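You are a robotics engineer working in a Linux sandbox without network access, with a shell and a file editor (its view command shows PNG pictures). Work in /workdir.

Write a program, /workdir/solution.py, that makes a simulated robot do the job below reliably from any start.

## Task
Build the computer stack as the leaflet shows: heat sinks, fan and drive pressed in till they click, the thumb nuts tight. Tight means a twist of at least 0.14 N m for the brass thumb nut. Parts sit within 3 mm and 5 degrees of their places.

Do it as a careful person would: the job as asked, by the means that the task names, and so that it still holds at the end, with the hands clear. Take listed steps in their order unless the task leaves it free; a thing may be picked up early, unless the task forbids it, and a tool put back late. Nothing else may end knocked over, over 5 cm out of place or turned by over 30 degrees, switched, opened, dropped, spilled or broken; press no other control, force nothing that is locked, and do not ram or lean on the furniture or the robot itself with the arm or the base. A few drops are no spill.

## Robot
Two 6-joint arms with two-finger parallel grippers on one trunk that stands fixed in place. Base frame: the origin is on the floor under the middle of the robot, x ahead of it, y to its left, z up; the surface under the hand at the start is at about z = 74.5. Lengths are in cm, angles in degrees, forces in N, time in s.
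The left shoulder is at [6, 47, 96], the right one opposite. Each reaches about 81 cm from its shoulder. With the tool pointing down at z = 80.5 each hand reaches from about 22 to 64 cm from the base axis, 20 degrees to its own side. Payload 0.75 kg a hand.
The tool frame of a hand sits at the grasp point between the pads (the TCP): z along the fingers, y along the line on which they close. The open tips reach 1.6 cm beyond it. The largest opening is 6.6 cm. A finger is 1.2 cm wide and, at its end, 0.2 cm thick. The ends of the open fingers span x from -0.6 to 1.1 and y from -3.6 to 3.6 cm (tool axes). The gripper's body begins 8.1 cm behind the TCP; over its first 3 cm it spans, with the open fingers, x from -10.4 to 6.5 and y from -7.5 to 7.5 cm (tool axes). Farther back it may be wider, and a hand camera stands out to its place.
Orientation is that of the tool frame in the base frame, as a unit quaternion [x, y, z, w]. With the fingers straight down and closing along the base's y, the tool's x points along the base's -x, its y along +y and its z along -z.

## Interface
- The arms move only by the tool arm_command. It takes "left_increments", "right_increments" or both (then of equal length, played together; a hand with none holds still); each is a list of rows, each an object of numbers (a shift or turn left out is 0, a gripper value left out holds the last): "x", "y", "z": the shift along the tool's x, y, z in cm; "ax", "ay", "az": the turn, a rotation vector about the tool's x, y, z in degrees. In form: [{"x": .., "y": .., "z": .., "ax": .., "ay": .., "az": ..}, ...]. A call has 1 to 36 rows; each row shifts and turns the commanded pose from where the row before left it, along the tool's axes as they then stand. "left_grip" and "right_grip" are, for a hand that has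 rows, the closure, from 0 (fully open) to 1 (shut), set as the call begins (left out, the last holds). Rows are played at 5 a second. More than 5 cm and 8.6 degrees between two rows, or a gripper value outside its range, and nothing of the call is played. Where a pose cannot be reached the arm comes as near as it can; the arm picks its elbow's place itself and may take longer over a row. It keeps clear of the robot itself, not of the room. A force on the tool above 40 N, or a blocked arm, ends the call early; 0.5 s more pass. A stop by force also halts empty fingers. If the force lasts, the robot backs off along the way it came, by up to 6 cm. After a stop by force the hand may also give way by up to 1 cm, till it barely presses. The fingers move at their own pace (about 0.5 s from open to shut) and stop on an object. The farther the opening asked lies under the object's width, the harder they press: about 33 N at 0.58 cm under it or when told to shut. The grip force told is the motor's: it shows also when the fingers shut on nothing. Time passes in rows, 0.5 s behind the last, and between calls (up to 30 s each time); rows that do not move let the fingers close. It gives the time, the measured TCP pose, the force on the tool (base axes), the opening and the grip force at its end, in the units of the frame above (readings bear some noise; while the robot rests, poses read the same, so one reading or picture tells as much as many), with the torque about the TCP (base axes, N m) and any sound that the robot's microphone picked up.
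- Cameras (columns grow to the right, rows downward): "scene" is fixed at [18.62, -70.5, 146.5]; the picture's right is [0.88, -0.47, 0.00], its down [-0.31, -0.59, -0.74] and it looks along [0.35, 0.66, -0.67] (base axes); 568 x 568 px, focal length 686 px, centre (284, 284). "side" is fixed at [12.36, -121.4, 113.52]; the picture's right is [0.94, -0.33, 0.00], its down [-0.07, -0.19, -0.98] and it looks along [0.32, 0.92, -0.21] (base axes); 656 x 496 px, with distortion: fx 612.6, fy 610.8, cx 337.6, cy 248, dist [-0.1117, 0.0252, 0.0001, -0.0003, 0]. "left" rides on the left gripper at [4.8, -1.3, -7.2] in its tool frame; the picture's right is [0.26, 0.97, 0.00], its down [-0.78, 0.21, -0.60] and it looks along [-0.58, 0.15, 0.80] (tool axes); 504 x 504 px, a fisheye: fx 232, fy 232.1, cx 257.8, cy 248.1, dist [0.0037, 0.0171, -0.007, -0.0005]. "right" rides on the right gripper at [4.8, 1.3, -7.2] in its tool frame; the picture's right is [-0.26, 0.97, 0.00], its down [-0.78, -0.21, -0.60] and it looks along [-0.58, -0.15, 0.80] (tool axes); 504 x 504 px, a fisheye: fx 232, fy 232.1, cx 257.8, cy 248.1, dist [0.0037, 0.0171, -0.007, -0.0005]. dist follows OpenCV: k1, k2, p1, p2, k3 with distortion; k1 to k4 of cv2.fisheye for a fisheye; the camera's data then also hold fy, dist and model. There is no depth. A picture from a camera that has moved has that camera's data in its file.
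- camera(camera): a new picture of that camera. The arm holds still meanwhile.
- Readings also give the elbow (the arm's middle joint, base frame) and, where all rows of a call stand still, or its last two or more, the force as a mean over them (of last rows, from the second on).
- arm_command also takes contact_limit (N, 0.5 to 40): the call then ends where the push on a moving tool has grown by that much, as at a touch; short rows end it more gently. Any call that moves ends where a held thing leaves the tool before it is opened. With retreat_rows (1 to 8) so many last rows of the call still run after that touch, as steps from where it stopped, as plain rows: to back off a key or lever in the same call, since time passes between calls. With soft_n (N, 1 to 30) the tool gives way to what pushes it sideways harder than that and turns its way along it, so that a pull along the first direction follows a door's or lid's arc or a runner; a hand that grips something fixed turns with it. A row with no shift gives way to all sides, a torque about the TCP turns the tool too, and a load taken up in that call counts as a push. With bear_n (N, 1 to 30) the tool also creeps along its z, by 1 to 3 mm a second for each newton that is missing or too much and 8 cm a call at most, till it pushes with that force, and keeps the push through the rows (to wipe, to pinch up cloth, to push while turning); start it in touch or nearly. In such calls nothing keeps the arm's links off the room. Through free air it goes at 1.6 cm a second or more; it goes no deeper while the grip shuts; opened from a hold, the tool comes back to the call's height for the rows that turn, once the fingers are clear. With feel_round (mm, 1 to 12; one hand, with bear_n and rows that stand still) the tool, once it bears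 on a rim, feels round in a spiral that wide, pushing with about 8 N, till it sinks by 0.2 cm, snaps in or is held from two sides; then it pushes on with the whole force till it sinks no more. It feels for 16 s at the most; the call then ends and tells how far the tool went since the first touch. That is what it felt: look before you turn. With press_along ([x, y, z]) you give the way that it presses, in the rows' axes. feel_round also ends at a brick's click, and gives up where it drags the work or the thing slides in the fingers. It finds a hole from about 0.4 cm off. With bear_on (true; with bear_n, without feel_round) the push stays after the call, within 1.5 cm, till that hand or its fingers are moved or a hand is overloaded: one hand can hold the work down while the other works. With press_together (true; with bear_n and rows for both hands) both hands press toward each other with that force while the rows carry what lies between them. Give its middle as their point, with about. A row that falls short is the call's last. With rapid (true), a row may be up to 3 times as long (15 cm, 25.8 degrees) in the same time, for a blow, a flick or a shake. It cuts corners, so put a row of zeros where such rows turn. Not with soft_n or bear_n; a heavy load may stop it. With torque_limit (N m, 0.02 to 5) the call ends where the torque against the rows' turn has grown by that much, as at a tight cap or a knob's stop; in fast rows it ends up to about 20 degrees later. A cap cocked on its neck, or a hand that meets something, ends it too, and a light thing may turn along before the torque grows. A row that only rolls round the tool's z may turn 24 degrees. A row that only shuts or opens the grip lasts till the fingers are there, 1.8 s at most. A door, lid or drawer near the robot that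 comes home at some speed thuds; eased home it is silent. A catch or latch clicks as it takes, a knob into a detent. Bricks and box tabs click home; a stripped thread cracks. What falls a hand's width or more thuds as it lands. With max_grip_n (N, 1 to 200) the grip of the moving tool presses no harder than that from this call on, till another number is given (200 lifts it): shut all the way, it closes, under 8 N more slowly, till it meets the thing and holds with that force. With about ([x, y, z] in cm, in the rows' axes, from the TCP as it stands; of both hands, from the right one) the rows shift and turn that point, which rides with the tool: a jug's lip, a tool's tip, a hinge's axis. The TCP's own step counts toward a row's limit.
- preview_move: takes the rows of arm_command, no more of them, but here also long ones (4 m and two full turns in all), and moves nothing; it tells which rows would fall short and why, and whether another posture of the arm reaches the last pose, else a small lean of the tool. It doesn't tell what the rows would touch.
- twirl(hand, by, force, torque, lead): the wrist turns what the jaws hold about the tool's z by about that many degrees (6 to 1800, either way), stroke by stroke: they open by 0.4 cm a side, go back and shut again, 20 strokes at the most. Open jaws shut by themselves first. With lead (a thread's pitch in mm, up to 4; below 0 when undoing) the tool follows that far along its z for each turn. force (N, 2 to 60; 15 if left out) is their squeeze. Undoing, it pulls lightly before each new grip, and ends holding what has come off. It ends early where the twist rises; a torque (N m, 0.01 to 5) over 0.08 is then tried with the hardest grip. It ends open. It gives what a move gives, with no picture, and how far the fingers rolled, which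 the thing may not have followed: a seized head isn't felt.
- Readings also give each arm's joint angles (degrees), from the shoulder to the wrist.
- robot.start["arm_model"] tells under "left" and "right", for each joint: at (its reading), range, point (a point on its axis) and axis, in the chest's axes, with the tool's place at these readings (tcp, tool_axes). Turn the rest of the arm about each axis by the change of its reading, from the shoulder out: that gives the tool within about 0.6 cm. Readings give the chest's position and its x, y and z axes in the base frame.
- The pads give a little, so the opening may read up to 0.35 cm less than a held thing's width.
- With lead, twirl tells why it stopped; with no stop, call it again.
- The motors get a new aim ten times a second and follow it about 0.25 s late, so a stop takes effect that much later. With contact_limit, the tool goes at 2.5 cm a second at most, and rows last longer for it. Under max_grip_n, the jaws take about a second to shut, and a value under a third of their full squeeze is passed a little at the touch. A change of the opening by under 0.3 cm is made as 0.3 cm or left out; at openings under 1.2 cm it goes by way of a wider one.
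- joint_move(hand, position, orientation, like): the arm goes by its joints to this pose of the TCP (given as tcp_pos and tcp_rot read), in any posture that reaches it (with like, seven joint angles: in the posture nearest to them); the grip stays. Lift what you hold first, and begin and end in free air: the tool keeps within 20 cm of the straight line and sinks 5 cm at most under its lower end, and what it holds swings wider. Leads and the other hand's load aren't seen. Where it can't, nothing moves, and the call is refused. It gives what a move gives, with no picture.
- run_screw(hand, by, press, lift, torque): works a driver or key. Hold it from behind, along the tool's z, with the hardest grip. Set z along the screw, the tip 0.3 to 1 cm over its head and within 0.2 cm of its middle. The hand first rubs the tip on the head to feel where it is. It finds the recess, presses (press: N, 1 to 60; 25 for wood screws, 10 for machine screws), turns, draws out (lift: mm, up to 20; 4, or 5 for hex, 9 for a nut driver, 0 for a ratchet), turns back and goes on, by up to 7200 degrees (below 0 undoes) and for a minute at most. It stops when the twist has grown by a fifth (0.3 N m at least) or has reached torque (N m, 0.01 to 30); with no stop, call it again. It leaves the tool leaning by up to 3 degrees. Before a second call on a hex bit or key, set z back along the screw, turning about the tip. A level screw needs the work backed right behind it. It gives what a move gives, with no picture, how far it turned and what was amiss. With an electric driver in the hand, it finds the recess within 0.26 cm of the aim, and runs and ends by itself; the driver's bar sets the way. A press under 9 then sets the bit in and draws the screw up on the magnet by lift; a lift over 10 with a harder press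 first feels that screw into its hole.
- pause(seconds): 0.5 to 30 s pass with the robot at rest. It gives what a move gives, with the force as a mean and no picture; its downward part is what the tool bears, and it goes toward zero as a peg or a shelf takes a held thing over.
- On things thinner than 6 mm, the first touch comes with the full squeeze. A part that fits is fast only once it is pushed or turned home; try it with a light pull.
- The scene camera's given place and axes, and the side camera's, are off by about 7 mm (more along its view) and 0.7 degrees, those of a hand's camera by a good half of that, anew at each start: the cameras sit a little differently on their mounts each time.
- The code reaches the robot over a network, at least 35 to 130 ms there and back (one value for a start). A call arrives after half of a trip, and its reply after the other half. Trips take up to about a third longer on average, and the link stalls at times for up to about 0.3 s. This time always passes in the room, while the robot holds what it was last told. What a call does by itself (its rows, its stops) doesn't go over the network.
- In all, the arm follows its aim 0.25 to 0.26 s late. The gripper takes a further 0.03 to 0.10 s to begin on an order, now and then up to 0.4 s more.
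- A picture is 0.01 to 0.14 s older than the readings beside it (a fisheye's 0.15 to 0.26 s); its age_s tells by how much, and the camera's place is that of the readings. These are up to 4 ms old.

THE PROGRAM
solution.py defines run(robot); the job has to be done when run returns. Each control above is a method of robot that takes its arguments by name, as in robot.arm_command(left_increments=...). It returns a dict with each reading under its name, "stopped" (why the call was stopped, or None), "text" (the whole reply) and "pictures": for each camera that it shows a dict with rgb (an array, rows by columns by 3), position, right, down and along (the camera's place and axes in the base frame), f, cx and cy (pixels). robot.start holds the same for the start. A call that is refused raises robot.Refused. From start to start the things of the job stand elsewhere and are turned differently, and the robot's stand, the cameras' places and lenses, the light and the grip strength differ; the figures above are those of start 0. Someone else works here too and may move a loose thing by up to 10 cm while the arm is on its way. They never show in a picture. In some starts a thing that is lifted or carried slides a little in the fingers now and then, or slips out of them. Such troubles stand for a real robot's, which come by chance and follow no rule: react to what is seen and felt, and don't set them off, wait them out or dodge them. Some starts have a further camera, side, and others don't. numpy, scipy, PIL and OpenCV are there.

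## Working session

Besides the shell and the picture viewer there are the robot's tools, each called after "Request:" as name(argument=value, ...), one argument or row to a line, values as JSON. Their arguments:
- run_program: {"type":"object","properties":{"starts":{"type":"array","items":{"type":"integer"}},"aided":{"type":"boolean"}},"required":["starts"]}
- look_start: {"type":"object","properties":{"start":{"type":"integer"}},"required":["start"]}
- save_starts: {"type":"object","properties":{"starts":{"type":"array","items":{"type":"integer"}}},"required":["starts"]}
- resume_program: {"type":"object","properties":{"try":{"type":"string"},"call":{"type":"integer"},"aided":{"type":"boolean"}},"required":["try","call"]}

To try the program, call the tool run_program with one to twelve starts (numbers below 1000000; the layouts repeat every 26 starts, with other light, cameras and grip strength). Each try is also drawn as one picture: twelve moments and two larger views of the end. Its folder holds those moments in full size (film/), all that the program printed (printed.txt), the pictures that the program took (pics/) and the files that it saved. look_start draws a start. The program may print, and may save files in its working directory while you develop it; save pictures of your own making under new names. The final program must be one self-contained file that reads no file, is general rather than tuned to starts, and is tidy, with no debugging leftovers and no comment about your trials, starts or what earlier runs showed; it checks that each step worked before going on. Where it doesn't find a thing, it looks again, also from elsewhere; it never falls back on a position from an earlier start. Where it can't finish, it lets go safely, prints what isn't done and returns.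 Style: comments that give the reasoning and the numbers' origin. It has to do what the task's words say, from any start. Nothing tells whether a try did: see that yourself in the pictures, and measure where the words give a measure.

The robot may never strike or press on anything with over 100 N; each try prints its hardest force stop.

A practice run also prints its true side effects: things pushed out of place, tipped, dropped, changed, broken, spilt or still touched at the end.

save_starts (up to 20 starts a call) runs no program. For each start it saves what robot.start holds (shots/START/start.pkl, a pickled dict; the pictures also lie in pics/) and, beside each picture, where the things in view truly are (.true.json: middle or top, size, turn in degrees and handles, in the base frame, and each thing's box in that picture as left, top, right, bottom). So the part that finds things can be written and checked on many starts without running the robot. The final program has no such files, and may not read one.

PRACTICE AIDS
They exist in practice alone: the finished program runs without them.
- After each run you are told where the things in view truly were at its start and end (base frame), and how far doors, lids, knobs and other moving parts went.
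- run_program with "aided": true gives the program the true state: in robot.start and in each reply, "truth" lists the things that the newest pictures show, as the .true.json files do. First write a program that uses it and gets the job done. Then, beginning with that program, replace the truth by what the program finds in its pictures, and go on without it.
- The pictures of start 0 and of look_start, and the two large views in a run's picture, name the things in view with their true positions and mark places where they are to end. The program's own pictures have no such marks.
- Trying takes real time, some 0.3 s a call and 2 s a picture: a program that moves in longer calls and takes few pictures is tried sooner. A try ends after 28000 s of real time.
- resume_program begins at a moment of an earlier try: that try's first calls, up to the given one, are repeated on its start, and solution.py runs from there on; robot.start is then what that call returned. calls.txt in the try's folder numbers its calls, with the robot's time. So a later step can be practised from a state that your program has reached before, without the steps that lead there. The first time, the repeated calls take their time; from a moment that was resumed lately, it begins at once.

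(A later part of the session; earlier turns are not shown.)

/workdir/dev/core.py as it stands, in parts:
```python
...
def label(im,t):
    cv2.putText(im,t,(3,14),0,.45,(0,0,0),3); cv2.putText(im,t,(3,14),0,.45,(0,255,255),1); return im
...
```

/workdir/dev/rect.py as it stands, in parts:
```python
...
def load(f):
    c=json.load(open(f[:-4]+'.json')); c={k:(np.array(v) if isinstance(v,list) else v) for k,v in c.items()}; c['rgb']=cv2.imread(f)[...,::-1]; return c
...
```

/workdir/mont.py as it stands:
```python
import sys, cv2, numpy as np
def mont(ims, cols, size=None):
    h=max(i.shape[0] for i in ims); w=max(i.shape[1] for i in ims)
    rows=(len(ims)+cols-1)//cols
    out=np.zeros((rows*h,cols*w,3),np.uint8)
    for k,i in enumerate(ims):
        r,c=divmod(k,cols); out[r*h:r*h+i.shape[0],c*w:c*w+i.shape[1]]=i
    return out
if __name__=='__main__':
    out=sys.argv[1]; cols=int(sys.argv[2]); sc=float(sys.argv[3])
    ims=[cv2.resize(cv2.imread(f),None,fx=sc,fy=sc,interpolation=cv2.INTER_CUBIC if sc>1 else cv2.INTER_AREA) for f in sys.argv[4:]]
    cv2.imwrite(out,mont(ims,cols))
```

Request:
run_program(
  starts=[0,1,7,14,19,22,46,70],
  aided=true,
)

```text
start 0: the program ran to its end; ended at 38 s after 26 calls; force stops 0; side effects: none; picture: runs/012_start0/film.png
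truly, at the start (base frame, cm): stack frame middle [50.8, -1.0, 78.2], turned -80.0 degrees; main board middle [32.6, 3.1, 75.4], turned 6.0 degrees; add-on board middle [51.2, 26.5, 76.2], turned -98.0 degrees; vented top panel middle [60.4, 25.3, 75.8], turned -98.0 degrees; long spacer middle [61.3, 11.9, 76.0], turned -70.0 degrees; short spacer middle [40.1, -28.4, 75.6], turned 113.0 degrees; long spacer middle [60.8, 1.7, 76.0], turned -64.0 degrees; short spacer middle [39.0, 11.3, 75.6], turned 70.0 degrees; long spacer middle [62.5, -7.7, 76.0], turned -110.0 degrees; short spacer middle [58.2, -27.9, 75.6], turned -86.0 degrees; long spacer middle [62.2, -28.0, 76.0], turned 24.0 degrees; short spacer middle [58.5, -23.2, 75.6], turned 0.0 degrees; large heat sink middle [29.5, -10.9, 75.3], turned -12.0 degrees; small heat sink middle [39.6, -34.0, 75.2], turned 66.0 degrees; small fan middle [44.6, 14.5, 75.1], turned 41.0 degrees; finned drive middle [40.0, -3.8, 75.1], turned 65.0 degrees
truly, at the end (base frame, cm): stack frame middle [50.8, -1.0, 78.2], turned -80.0 degrees; main board middle [32.6, 3.1, 75.4], turned 6.0 degrees; add-on board middle [51.2, 26.5, 76.2], turned -98.0 degrees; vented top panel middle [60.4, 25.3, 75.8], turned -98.0 degrees; long spacer middle [61.3, 11.9, 76.0], turned -70.0 degrees; short spacer middle [40.1, -28.4, 75.6], turned 113.0 degrees; long spacer middle [60.8, 1.7, 76.0], turned -64.0 degrees; short spacer middle [39.0, 11.3, 75.6], turned 70.0 degrees; long spacer middle [62.5, -7.7, 76.0], turned -110.0 degrees; short spacer middle [58.2, -27.9, 75.6], turned -86.0 degrees; long spacer middle [62.2, -28.0, 76.0], turned 24.0 degrees; short spacer middle [58.5, -23.2, 75.6], turned 0.0 degrees; large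 heat sink middle [29.5, -10.9, 75.3], turned -12.0 degrees; small heat sink middle [39.6, -34.0, 75.2], turned 66.0 degrees; small fan middle [44.6, 14.5, 75.1], turned 41.0 degrees; finned drive middle [40.0, -3.8, 75.1], turned 65.0 degrees
left 3.7 [0.03 0.21 0.69] [-0.82 -0.49  0.09] [ 0.09  0.3  -0.12  0.    0.05  0.07]
left 5.9 [ 0.23 -0.03  1.02] [-0.97 -0.32  0.1 ] [ 0.18  0.34  0.18 -0.19  0.05  0.14]
left 8.4 [-0.01 -0.14  0.2 ] [-0.9   0.23 -0.02] [ 0.25  0.35  0.3  -0.19 -0.1   0.27]
left 10.3 [-0.03 -0.06  0.08] [-0.87  0.01 -0.06] [ 0.38  0.39  0.29 -0.19 -0.1   0.52]
right 23.2 [-0.05 -0.26  0.48] [ 0.5  -0.46 -0.14] [ 0.15  0.55 -0.02  0.    0.21  0.12]
right 25.7 [0.24 0.21 0.32] [ 0.47 -0.36 -0.22] [ 0.15  0.47  0.27 -0.05  0.15  0.06]

start 1: the program ran to its end; ended at 35 s after 26 calls; force stops 0; side effects: none; picture: runs/012_start1/film.png
truly, at the start (base frame, cm): stack frame middle [55.5, 2.7, 78.2], turned -175.0 degrees; main board middle [34.6, 43.7, 75.4], turned -116.0 degrees; add-on board middle [44.1, 34.5, 76.2], turned -95.0 degrees; vented top panel middle [53.2, 33.7, 75.8], turned -95.0 degrees; long spacer middle [40.8, -2.9, 76.0], turned 63.0 degrees; short spacer middle [64.0, 15.5, 75.6], turned -106.0 degrees; long spacer middle [54.3, 11.1, 76.0], turned -15.0 degrees; short spacer middle [53.4, 19.4, 75.6], turned 18.0 degrees; long spacer middle [44.9, -24.5, 76.0], turned 119.0 degrees; short spacer middle [41.5, -10.3, 75.6], turned 100.0 degrees; long spacer middle [65.9, -6.1, 76.0], turned 126.0 degrees; short spacer middle [31.1, 7.3, 75.6], turned -48.0 degrees; large heat sink middle [39.5, 20.2, 75.3], turned -93.0 degrees; small heat sink middle [58.4, -13.6, 75.2], turned -94.0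 degrees; small fan middle [43.2, 8.2, 75.1], turned -119.0 degrees; finned drive middle [33.0, 18.8, 75.1], turned 22.0 degrees
truly, at the end (base frame, cm): stack frame middle [55.5, 2.7, 78.2], turned -175.0 degrees; main board middle [34.6, 43.7, 75.4], turned -116.0 degrees; add-on board middle [44.1, 34.5, 76.2], turned -95.0 degrees; vented top panel middle [53.2, 33.7, 75.8], turned -95.0 degrees; long spacer middle [40.8, -2.9, 76.0], turned 63.0 degrees; short spacer middle [64.0, 15.5, 75.6], turned -106.0 degrees; long spacer middle [54.3, 11.1, 76.0], turned -15.0 degrees; short spacer middle [53.4, 19.4, 75.6], turned 18.0 degrees; long spacer middle [44.9, -24.5, 76.0], turned 119.0 degrees; short spacer middle [41.5, -10.3, 75.6], turned 100.0 degrees; long spacer middle [65.9, -6.1, 76.0], turned 126.0 degrees; short spacer middle [31.1, 7.3, 75.6], turned -48.0 degrees; large heat sink middle [39.5, 20.2, 75.3], turned -93.0 degrees; small heat sink middle [58.4, -13.6, 75.2], turned -94.0 degrees; small fan middle [43.2, 8.2, 75.1], turned -119.0 degrees; finned drive middle [33.0, 18.8, 75.1], turned 22.0 degrees
left 4.0 [ 0.13 -0.12  0.64] [-0.65 -0.46  0.06] [ 0.02  0.14  0.17  0.   -0.07  0.  ]
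left 6.2 [0.13 0.07 0.66] [-0.77 -0.53  0.03] [ 0.09  0.35  0.12 -0.11 -0.07  0.07]
left 8.5 [-0.05 -0.04  0.16] [-0.71 -0.07  0.32] [ 0.16  0.43  0.08 -0.11 -0.06  0.08]
left 10.4 [-0.02 -0.11  0.14] [-0.74 -0.4   0.07] [ 0.23  0.56  0.03 -0.32  0.02  0.2 ]
right 27.8 [-0.03  0.12  0.42] [ 0.55 -0.5   0.08] [-0.01  0.46  0.    0.    0.17  0.07]
right 30.3 [0.22 0.03 0.63] [ 0.68 -0.32 -0.19] [ 0.07  0.5   0.28 -0.14  0.04  0.1 ]

start 7: the program ran to its end; ended at 38 s after 28 calls; force stops 0; side effects: none; picture: runs/012_start7/film.png
truly, at the start (base frame, cm): stack frame middle [46.5, 7.8, 78.2], turned -166.0 degrees; main board middle [44.3, 34.1, 76.5], turned -101.0 degrees; add-on board middle [57.3, 36.5, 76.2], turned -79.0 degrees; vented top panel middle [66.3, 38.3, 75.8], turned -79.0 degrees; long spacer middle [39.1, 18.4, 76.0], turned 30.0 degrees; short spacer middle [28.6, 2.3, 75.6], turned -43.0 degrees; long spacer middle [29.7, -2.3, 76.0], turned 18.0 degrees; short spacer middle [37.4, -18.3, 75.6], turned -66.0 degrees; long spacer middle [52.1, -12.8, 76.6], turned 34.0 degrees; short spacer middle [58.9, 7.2, 75.6], turned 161.0 degrees; long spacer middle [38.7, -6.4, 76.0], turned -38.0 degrees; short spacer middle [57.4, 0.8, 75.6], turned -74.0 degrees; large heat sink middle [34.9, 25.1, 75.3], turned 164.0 degrees; small heat sink middle [51.6, 17.5, 75.2], turned 35.0 degrees; small fan middle [32.9, 15.6, 75.1], turned 118.0 degrees; finned drive middle [50.1, 25.6, 75.1], turned 70.0 degrees
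truly, at the end (base frame, cm): stack frame middle [46.5, 7.8, 78.2], turned -166.0 degrees; main board middle [44.3, 34.1, 76.5], turned -101.0 degrees; add-on board middle [57.3, 36.5, 76.2], turned -79.0 degrees; vented top panel middle [66.3, 38.3, 75.8], turned -79.0 degrees; long spacer middle [39.1, 18.4, 76.0], turned 30.0 degrees; short spacer middle [28.6, 2.3, 75.6], turned -43.0 degrees; long spacer middle [29.7, -2.3, 76.0], turned 18.0 degrees; short spacer middle [37.4, -18.3, 75.6], turned -66.0 degrees; long spacer middle [52.1, -12.8, 76.6], turned 34.0 degrees; short spacer middle [58.9, 7.2, 75.6], turned 161.0 degrees; long spacer middle [38.7, -6.4, 76.0], turned -38.0 degrees; short spacer middle [57.4, 0.8, 75.6], turned -74.0 degrees; large heat sink middle [34.9, 25.1, 75.3], turned 164.0 degrees; small heat sink middle [51.6, 17.5, 75.2], turned 35.0 degrees; small fan middle [32.9, 15.6, 75.1], turned 118.0 degrees; finned drive middle [50.1, 25.6, 75.1], turned 70.0 degrees
left 3.8 [ 0.04 -0.11  0.57] [-0.4  -0.53 -0.05] [-0.04  0.14  0.13  0.   -0.07 -0.03]
left 6.1 [0.24 0.14 0.85] [-0.48 -0.61  0.18] [ 0.04  0.26  0.36 -0.01 -0.07 -0.  ]
left 8.5 [-0.09  0.12  0.16] [-0.49 -0.32  0.09] [ 0.13  0.42  0.19 -0.01  0.05  0.09]
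left 10.4 [ 0.11 -0.27  0.13] [-0.56 -0.19 -0.11] [ 0.1   0.41  0.28 -0.18  0.06  0.14]
right 33.8 [ 0.07 -0.07  0.38] [ 0.73 -0.42 -0.11] [ 0.    0.52 -0.12  0.    0.21 -0.03]
right 36.4 [ 0.08 -0.21  0.7 ] [ 0.49 -0.11 -0.38] [ 0.11  0.67  0.03 -0.11  0.02 -0.02]

start 14: the program ran to its end; ended at 36 s after 26 calls; force stops 0; side effects: none; picture: runs/012_start14/film.png
truly, at the start (base frame, cm): stack frame middle [36.7, 8.0, 78.2], turned 105.0 degrees; main board middle [28.2, 28.1, 76.8], turned 0.0 degrees; add-on board middle [39.9, 31.1, 76.2], turned -89.0 degrees; vented top panel middle [49.1, 31.2, 75.8], turned -89.0 degrees; long spacer middle [53.9, -0.1, 76.0], turned -70.0 degrees; short spacer middle [37.4, -3.0, 75.6], turned 22.0 degrees; long spacer middle [27.5, 8.1, 76.0], turned 164.0 degrees; short spacer middle [61.7, -22.3, 75.6], turned -85.0 degrees; long spacer middle [49.3, -0.3, 76.0], turned 105.0 degrees; short spacer middle [37.4, -10.1, 75.6], turned 119.0 degrees; long spacer middle [38.8, -29.0, 76.0], turned -36.0 degrees; short spacer middle [44.8, -16.5, 76.2], turned 132.0 degrees; large heat sink middle [32.3, -18.5, 75.3], turned 138.0 degrees; small heat sink middle [25.6, -27.4, 75.2], turned 108.0 degrees; small fan middle [53.3, 5.4, 75.1], turned -170.0 degrees; finned drive middle [52.5, 17.0, 75.1], turned 20.0 degrees
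truly, at the end (base frame, cm): stack frame middle [36.7, 8.0, 78.2], turned 105.0 degrees; main board middle [28.2, 28.1, 76.8], turned 0.0 degrees; add-on board middle [39.9, 31.1, 76.2], turned -89.0 degrees; vented top panel middle [49.1, 31.2, 75.8], turned -89.0 degrees; long spacer middle [53.9, -0.1, 76.0], turned -70.0 degrees; short spacer middle [37.4, -3.0, 75.6], turned 22.0 degrees; long spacer middle [27.5, 8.1, 76.0], turned 164.0 degrees; short spacer middle [61.7, -22.3, 75.6], turned -85.0 degrees; long spacer middle [49.3, -0.3, 76.0], turned 105.0 degrees; short spacer middle [37.4, -10.1, 75.6], turned 119.0 degrees; long spacer middle [38.8, -29.0, 76.0], turned -36.0 degrees; short spacer middle [44.8, -16.5, 76.2], turned 132.0 degrees; large heat sink middle [32.3, -18.5, 75.3], turned 138.0 degrees; small heat sink middle [25.6, -27.4, 75.2], turned 108.0 degrees; small fan middle [53.3, 5.4, 75.1], turned -170.0 degrees; finned drive middle [52.5, 17.0, 75.1], turned 20.0 degrees
left 3.3 [ 0.08 -0.07  0.77] [-0.85 -0.63 -0.04] [ 0.02  0.25  0.08  0.   -0.01  0.03]
left 5.5 [0.02 0.02 1.01] [-0.67 -0.5   0.1 ] [ 0.05  0.48  0.21 -0.07 -0.01  0.04]
left 8.0 [-0.15  0.24 -0.16] [-0.98 -0.09  0.14] [ 0.25  0.61 -0.09 -0.07  0.23  0.26]
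left 9.9 [ 0.02 -0.21 -0.08] [-1.06 -0.21  0.05] [ 0.33  0.64 -0.17 -0.07  0.4   0.44]
right 23.1 [0.08 0.03 0.52] [ 0.45 -0.56 -0.14] [-0.12  0.47  0.06  0.   -0.05 -0.17]
right 25.7 [ 0.32 -0.28  0.63] [ 0.3  -0.63 -0.31] [ 0.    0.57  0.21  0.01 -0.09 -0.14]

start 19: the program ran to its end; ended at 42 s after 28 calls; force stops 0; side effects: none; picture: runs/012_start19/film.png
truly, at the start (base frame, cm): stack frame middle [41.2, 17.3, 78.2], turned -127.0 degrees; main board middle [47.8, 30.4, 76.4], turned -2.0 degrees; add-on board middle [40.0, 43.5, 76.2], turned -85.0 degrees; vented top panel middle [49.2, 44.4, 75.8], turned -85.0 degrees; long spacer middle [48.9, -3.6, 76.6], turned 79.0 degrees; short spacer middle [54.7, -7.2, 75.2], turned -81.0 degrees; long spacer middle [38.9, -5.0, 76.0], turned -164.0 degrees; short spacer middle [32.7, -13.4, 75.6], turned -136.0 degrees; long spacer middle [56.9, -11.9, 76.0], turned -126.0 degrees; short spacer middle [56.0, 16.3, 75.6], turned -80.0 degrees; long spacer middle [37.2, -0.1, 76.0], turned 83.0 degrees; short spacer middle [55.0, 21.8, 75.6], turned 91.0 degrees; large heat sink middle [33.1, 29.1, 75.3], turned 30.0 degrees; small heat sink middle [28.9, -13.8, 75.2], turned -48.0 degrees; small fan middle [55.5, 29.5, 75.1], turned 44.0 degrees; finned drive middle [45.5, 31.6, 75.1], turned -79.0 degrees
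truly, at the end (base frame, cm): stack frame middle [41.2, 17.3, 78.2], turned -127.0 degrees; main board middle [47.8, 30.4, 76.4], turned -2.0 degrees; add-on board middle [40.0, 43.5, 76.2], turned -85.0 degrees; vented top panel middle [49.2, 44.4, 75.8], turned -85.0 degrees; long spacer middle [48.9, -3.6, 76.6], turned 79.0 degrees; short spacer middle [54.7, -7.2, 75.2], turned -81.0 degrees; long spacer middle [38.9, -5.0, 76.0], turned -164.0 degrees; short spacer middle [32.7, -13.4, 75.6], turned -136.0 degrees; long spacer middle [56.9, -11.9, 76.0], turned -126.0 degrees; short spacer middle [56.0, 16.3, 75.6], turned -80.0 degrees; long spacer middle [37.2, -0.1, 76.0], turned 83.0 degrees; short spacer middle [55.0, 21.8, 75.6], turned 91.0 degrees; large heat sink middle [33.1, 29.1, 75.3], turned 30.0 degrees; small heat sink middle [28.9, -13.8, 75.2], turned -48.0 degrees; small fan middle [55.5, 29.5, 75.1], turned 44.0 degrees; finned drive middle [45.5, 31.6, 75.1], turned -79.0 degrees
left 5.1 [ 0.24 -0.2   0.63] [-0.39 -0.77  0.01] [-0.03  0.07  0.    0.   -0.1  -0.05]
left 7.2 [ 0.28 -0.02  1.04] [-0.55 -1.01  0.09] [ 0.    0.18  0.3   0.05 -0.1  -0.05]
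left 9.8 [0.05 0.17 0.16] [-0.41 -0.26 -0.17] [ 0.12  0.24  0.28  0.05 -0.04  0.15]
left 11.7 [-0.19 -0.03  0.38] [-0.37 -0.53  0.04] [ 0.14  0.53  0.2  -0.04 -0.08  0.19]
right 34.5 [-0.2   0.03  0.71] [ 0.92 -0.31 -0.22] [ 0.    0.6  -0.17  0.    0.09 -0.01]
right 37.0 [0.09 0.03 0.56] [ 0.82 -0.4  -0.08] [ 0.07  0.75 -0.13 -0.17  0.14  0.05]

start 22: the program ran to its end; ended at 36 s after 26 calls; force stops 0; side effects: none; picture: runs/012_start22/film.png
truly, at the start (base frame, cm): stack frame middle [52.5, 15.8, 78.2], turned -114.0 degrees; main board middle [39.0, 43.2, 76.2], turned 97.0 degrees; add-on board middle [50.7, 37.6, 76.2], turned -94.0 degrees; vented top panel middle [59.9, 36.9, 75.8], turned -94.0 degrees; long spacer middle [41.3, -24.5, 76.0], turned 154.0 degrees; short spacer middle [28.6, 5.3, 75.6], turned 75.0 degrees; long spacer middle [47.2, -5.3, 76.6], turned 41.0 degrees; short spacer middle [33.8, -25.8, 75.6], turned 26.0 degrees; long spacer middle [49.0, 4.1, 76.0], turned 75.0 degrees; short spacer middle [63.9, 2.2, 75.6], turned -162.0 degrees; long spacer middle [40.5, -21.2, 76.0], turned 78.0 degrees; short spacer middle [63.4, -14.2, 75.6], turned 143.0 degrees; large heat sink middle [40.0, 26.6, 75.3], turned -40.0 degrees; small heat sink middle [39.2, -5.5, 75.2], turned -126.0 degrees; small fan middle [41.2, 8.4, 75.1], turned 53.0 degrees; finned drive middle [59.6, 0.2, 75.1], turned -17.0 degrees
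truly, at the end (base frame, cm): stack frame middle [52.5, 15.8, 78.2], turned -114.0 degrees; main board middle [39.0, 43.2, 76.2], turned 97.0 degrees; add-on board middle [50.7, 37.6, 76.2], turned -94.0 degrees; vented top panel middle [59.9, 36.9, 75.8], turned -94.0 degrees; long spacer middle [41.3, -24.5, 76.0], turned 154.0 degrees; short spacer middle [28.6, 5.3, 75.6], turned 75.0 degrees; long spacer middle [47.2, -5.3, 76.6], turned 41.0 degrees; short spacer middle [33.8, -25.8, 75.6], turned 26.0 degrees; long spacer middle [49.0, 4.1, 76.0], turned 75.0 degrees; short spacer middle [63.9, 2.2, 75.6], turned -162.0 degrees; long spacer middle [40.5, -21.2, 76.0], turned 78.0 degrees; short spacer middle [63.4, -14.2, 75.6], turned 143.0 degrees; large heat sink middle [40.0, 26.6, 75.3], turned -40.0 degrees; small heat sink middle [39.2, -5.5, 75.2], turned -126.0 degrees; small fan middle [41.2, 8.4, 75.1], turned 53.0 degrees; finned drive middle [59.6, 0.2, 75.1], turned -17.0 degrees
left 3.9 [ 0.2  -0.08  0.55] [-0.75 -0.44  0.21] [ 0.06  0.13  0.12  0.   -0.    0.01]
left 5.9 [ 0.27 -0.08  0.82] [-0.84 -0.65 -0.01] [ 0.12  0.19  0.42 -0.1  -0.    0.07]
left 8.3 [-0.23  0.1   0.17] [-0.79  0.3   0.16] [ 0.25  0.32  0.33 -0.1  -0.09  0.21]
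left 10.2 [-0.38 -0.03  0.27] [-0.83 -0.29 -0.11] [ 0.35  0.62  0.13 -0.35 -0.09  0.43]
right 26.4 [-0.    0.12  0.74] [ 0.71 -0.66  0.15] [ 0.07  0.54 -0.1   0.    0.18  0.15]
right 28.8 [0.05 0.14 0.48] [ 0.79 -0.38 -0.28] [ 0.08  0.65 -0.05 -0.14  0.24  0.09]

start 46: the program ran to its end; ended at 35 s after 26 calls; force stops 0; side effects: none; picture: runs/012_start46/film.png
truly, at the start (base frame, cm): stack frame middle [51.1, 2.6, 78.2], turned -95.0 degrees; main board middle [30.8, 26.0, 76.6], turned 7.0 degrees; add-on board middle [41.3, 22.3, 76.2], turned -89.0 degrees; vented top panel middle [50.5, 22.5, 75.8], turned -89.0 degrees; long spacer middle [58.5, 11.5, 76.0], turned 180.0 degrees; short spacer middle [29.1, -24.8, 75.6], turned 66.0 degrees; long spacer middle [38.6, -26.0, 76.0], turned -149.0 degrees; short spacer middle [67.4, -29.4, 75.6], turned -140.0 degrees; long spacer middle [35.9, -13.8, 76.0], turned 151.0 degrees; short spacer middle [44.9, -8.1, 75.6], turned 169.0 degrees; long spacer middle [64.7, -24.6, 76.0], turned 156.0 degrees; short spacer middle [30.8, -9.2, 75.6], turned 46.0 degrees; large heat sink middle [42.5, -3.4, 75.3], turned -11.0 degrees; small heat sink middle [62.5, -3.2, 75.2], turned -160.0 degrees; small fan middle [42.1, 10.5, 75.1], turned 4.0 degrees; finned drive middle [30.4, 10.2, 75.1], turned 102.0 degrees
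truly, at the end (base frame, cm): stack frame middle [51.1, 2.6, 78.2], turned -95.0 degrees; main board middle [30.8, 26.0, 76.6], turned 7.0 degrees; add-on board middle [41.3, 22.3, 76.2], turned -89.0 degrees; vented top panel middle [50.5, 22.5, 75.8], turned -89.0 degrees; long spacer middle [58.5, 11.5, 76.0], turned 180.0 degrees; short spacer middle [29.1, -24.8, 75.6], turned 66.0 degrees; long spacer middle [38.6, -26.0, 76.0], turned -149.0 degrees; short spacer middle [67.4, -29.4, 75.6], turned -140.0 degrees; long spacer middle [35.9, -13.8, 76.0], turned 151.0 degrees; short spacer middle [44.9, -8.1, 75.6], turned 169.0 degrees; long spacer middle [64.7, -24.6, 76.0], turned 156.0 degrees; short spacer middle [30.8, -9.2, 75.6], turned 46.0 degrees; large heat sink middle [42.5, -3.4, 75.3], turned -11.0 degrees; small heat sink middle [62.5, -3.2, 75.2], turned -160.0 degrees; small fan middle [42.1, 10.5, 75.1], turned 4.0 degrees; finned drive middle [30.4, 10.2, 75.1], turned 102.0 degrees
left 3.6 [ 0.17 -0.18  0.65] [-0.87 -0.64 -0.17] [0.02 0.16 0.14 0.   0.02 0.07]
left 5.8 [-0.03 -0.26  0.78] [-0.46 -0.32  0.27] [-0.04  0.18  0.44 -0.02  0.02 -0.06]
left 8.4 [-0.18 -0.08  0.16] [-0.83  0.09  0.04] [ 0.02  0.3   0.34 -0.02  0.01  0.05]
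left 10.3 [-0.21 -0.39  0.12] [-0.97 -0.01  0.15] [-0.03  0.43  0.27 -0.32 -0.    0.06]
right 22.6 [-0.07 -0.06  0.33] [ 0.2  -0.57 -0.05] [-0.18  0.5  -0.24  0.    0.17 -0.11]
right 25.2 [ 0.37 -0.12  0.77] [ 0.73 -0.7  -0.25] [-0.05  0.58  0.01 -0.1   0.13 -0.05]

start 70: the program ran to its end; ended at 36 s after 28 calls; force stops 0; side effects: none; picture: runs/012_start70/film.png
truly, at the start (base frame, cm): stack frame middle [56.0, 0.8, 78.2], turned -80.0 degrees; main board middle [54.8, 18.6, 76.0], turned 93.0 degrees; add-on board middle [39.2, 18.6, 76.2], turned -90.0 degrees; vented top panel middle [48.4, 18.5, 75.8], turned -90.0 degrees; long spacer middle [42.1, -7.8, 76.0], turned 125.0 degrees; short spacer middle [58.1, -18.4, 75.6], turned 65.0 degrees; long spacer middle [34.2, -13.9, 76.0], turned 82.0 degrees; short spacer middle [37.7, -19.8, 75.6], turned -129.0 degrees; long spacer middle [60.1, -21.9, 76.0], turned 121.0 degrees; short spacer middle [36.3, -10.4, 75.6], turned 87.0 degrees; long spacer middle [44.8, 3.4, 76.0], turned 60.0 degrees; short spacer middle [46.4, -21.6, 76.2], turned 24.0 degrees; large heat sink middle [34.7, -27.7, 75.3], turned 60.0 degrees; small heat sink middle [49.2, -32.6, 75.2], turned 90.0 degrees; small fan middle [29.9, -6.9, 75.1], turned 175.0 degrees; finned drive middle [41.2, -1.5, 75.1], turned -130.0 degrees
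truly, at the end (base frame, cm): stack frame middle [56.0, 0.8, 78.2], turned -80.0 degrees; main board middle [54.8, 18.6, 76.0], turned 93.0 degrees; add-on board middle [39.2, 18.6, 76.2], turned -90.0 degrees; vented top panel middle [48.4, 18.5, 75.8], turned -90.0 degrees; long spacer middle [42.1, -7.8, 76.0], turned 125.0 degrees; short spacer middle [58.1, -18.4, 75.6], turned 65.0 degrees; long spacer middle [34.2, -13.9, 76.0], turned 82.0 degrees; short spacer middle [37.7, -19.8, 75.6], turned -129.0 degrees; long spacer middle [60.1, -21.9, 76.0], turned 121.0 degrees; short spacer middle [36.3, -10.4, 75.6], turned 87.0 degrees; long spacer middle [44.8, 3.4, 76.0], turned 60.0 degrees; short spacer middle [46.4, -21.6, 76.2], turned 24.0 degrees; large heat sink middle [34.7, -27.7, 75.3], turned 60.0 degrees; small heat sink middle [49.2, -32.6, 75.2], turned 90.0 degrees; small fan middle [29.9, -6.9, 75.1], turned 175.0 degrees; finned drive middle [41.2, -1.5, 75.1], turned -130.0 degrees
left 3.7 [0.17 0.04 0.77] [-1.13 -0.88  0.14] [ 0.07  0.3  -0.05  0.    0.14  0.03]
left 5.8 [0.11 0.16 0.94] [-0.73 -0.51  0.09] [ 0.16  0.55 -0.   -0.1   0.1   0.1 ]
left 8.0 [-0.01  0.01  0.07] [-1.03 -0.21  0.1 ] [ 0.29  0.64 -0.11 -0.1   0.23  0.26]
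left 9.9 [-0.01 -0.23  0.22] [-1.09 -0.33  0.11] [ 0.36  0.76 -0.11 -0.1   0.26  0.41]
right 14.9 [ 0.14 -0.02  0.31] [ 0.12 -0.65 -0.05] [-0.11  0.4   0.06  0.    0.04 -0.21]
right 17.4 [ 0.36 -0.1   0.64] [ 0.34 -0.68 -0.27] [-0.04  0.43  0.34  0.01 -0.04 -0.21]
```

```bash
cd /workdir; ls runs
```

```text
003_start0
004_start9
005_start15
006_start10
007_start10
008_start10
009_start10
009_start15
009_start23
010_start10
011_start10
012_start0
012_start1
012_start14
012_start19
012_start22
012_start46
012_start7
012_start70
```

```bash
cd /workdir; cat > dev/show.py <<'EOF'
# show.py out cols scale log.pkl:idx,idx ...   (idx among camera calls)
exec(open('/workdir/dev/core.py').read())
out,cols,sc=sys.argv[1],int(sys.argv[2]),float(sys.argv[3]); ims=[]
for a in sys.argv[4:]:
    f,ix=a.split(':'); log=pickle.load(open(f'/workdir/runs/{f}/log.pkl','rb'))
    P=[list(e[2]['pictures'].values())[0] for e in log if e[0]=='camera']
    for i in (range(len(P)) if ix=='' else map(int,ix.split(','))):
        ims.append(label(cv2.resize(np.ascontiguousarray(P[i]['rgb'][...,::-1]),None,fx=sc,fy=sc,interpolation=cv2.INTER_AREA if sc<1 else cv2.INTER_CUBIC),f'{f[-7:]}:{i}'))
while len(ims)%cols: ims.append(ims[0]*0)
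cv2.imwrite(out,np.vstack([np.hstack(ims[i:i+cols]) for i in range(0,len(ims),cols)]))
EOF
python dev/show.py v/a.png 4 1 012_start0:
```

```text
(no output)
```

View /workdir/v/a.png

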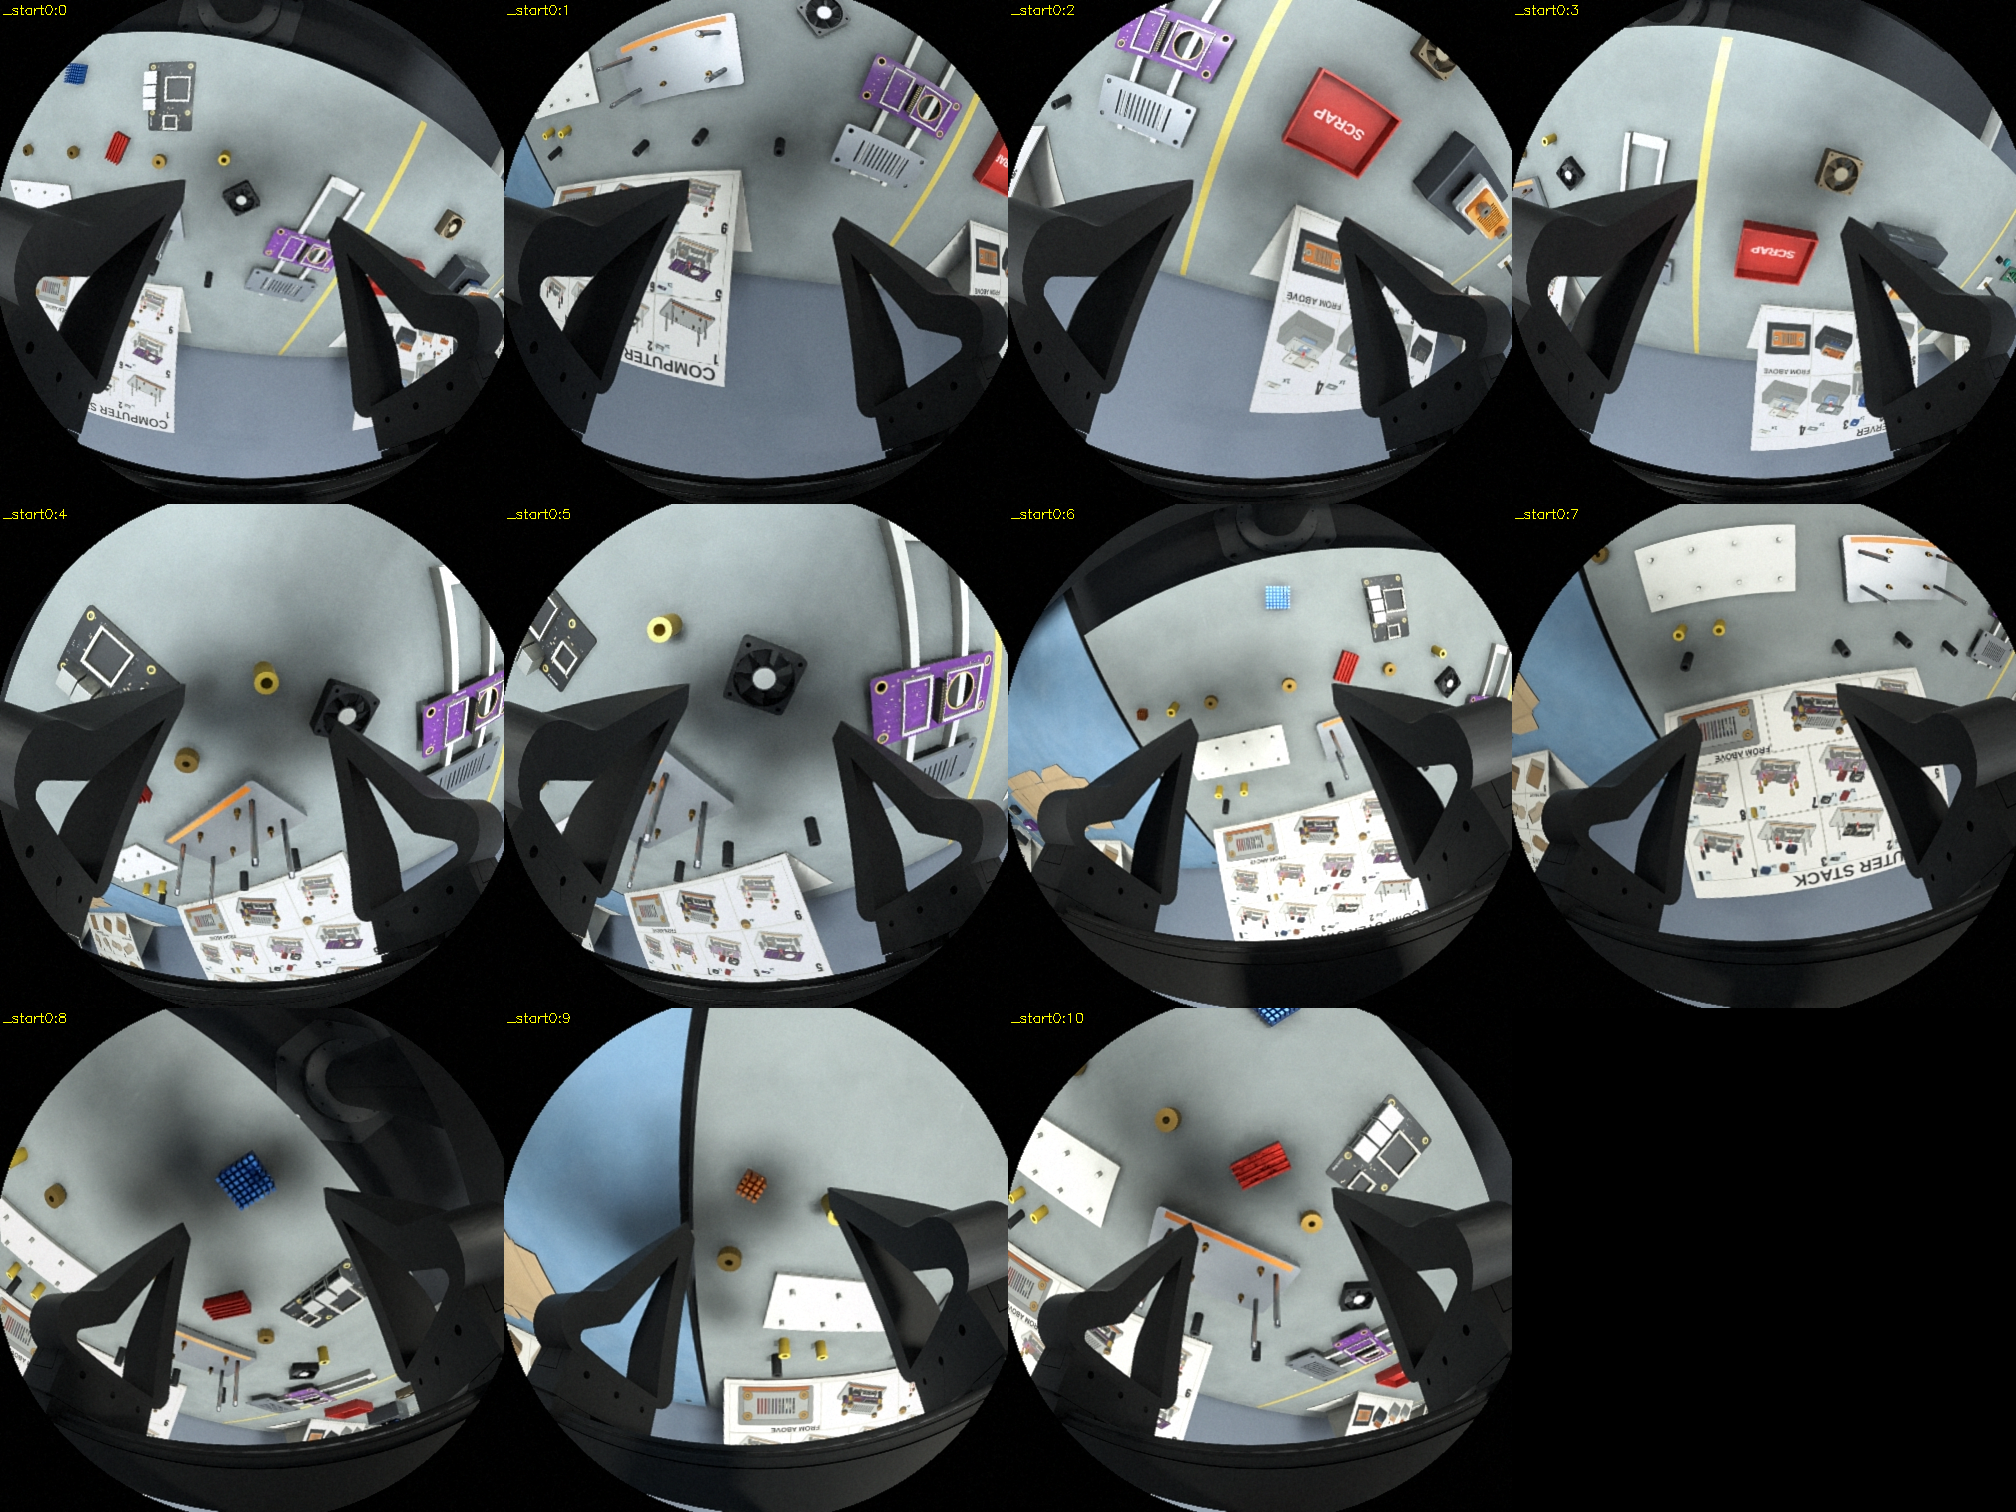

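```bash
cd /workdir; cat > dev/zoom.py <<'EOF'
# zoom.py out cols scale halfsize run:idx:x,y ...
exec(open('/workdir/dev/core.py').read())
out,cols,sc,hs=sys.argv[1],int(sys.argv[2]),float(sys.argv[3]),int(sys.argv[4]); ims=[]
for a in sys.argv[5:]:
    f,i,xy=a.split(':'); log=pickle.load(open(f'/workdir/runs/{f}/log.pkl','rb')); x,y=map(int,xy.split(','))
    P=[list(e[2]['pictures'].values())[0] for e in log if e[0]=='camera']
    im=np.pad(P[int(i)]['rgb'][...,::-1],((hs,hs),(hs,hs),(0,0)))[y:y+2*hs,x:x+2*hs]
    im=(255*(im/255)**.8).astype(np.uint8)
    ims.append(label(cv2.resize(im,None,fx=sc,fy=sc,interpolation=cv2.INTER_CUBIC),f'{f[-7:]}:{i}'))
while len(ims)%cols: ims.append(ims[0]*0)
cv2.imwrite(out,np.vstack([np.hstack(ims[i:i+cols]) for i in range(0,len(ims),cols)]))
EOF
R=012_start0; python dev/zoom.py v/a.png 4 4 48 $R:10:160,112 $R:9:225,250 $R:4:265,178 $R:5:160,125 $R:5:260,172 $R:8:245,172 $R:9:246,178 $R:10:252,158 $R:4:345,205 $R:8:225,297 $R:5:305,325 $R:9:300,320
```

```text
(no output)
```

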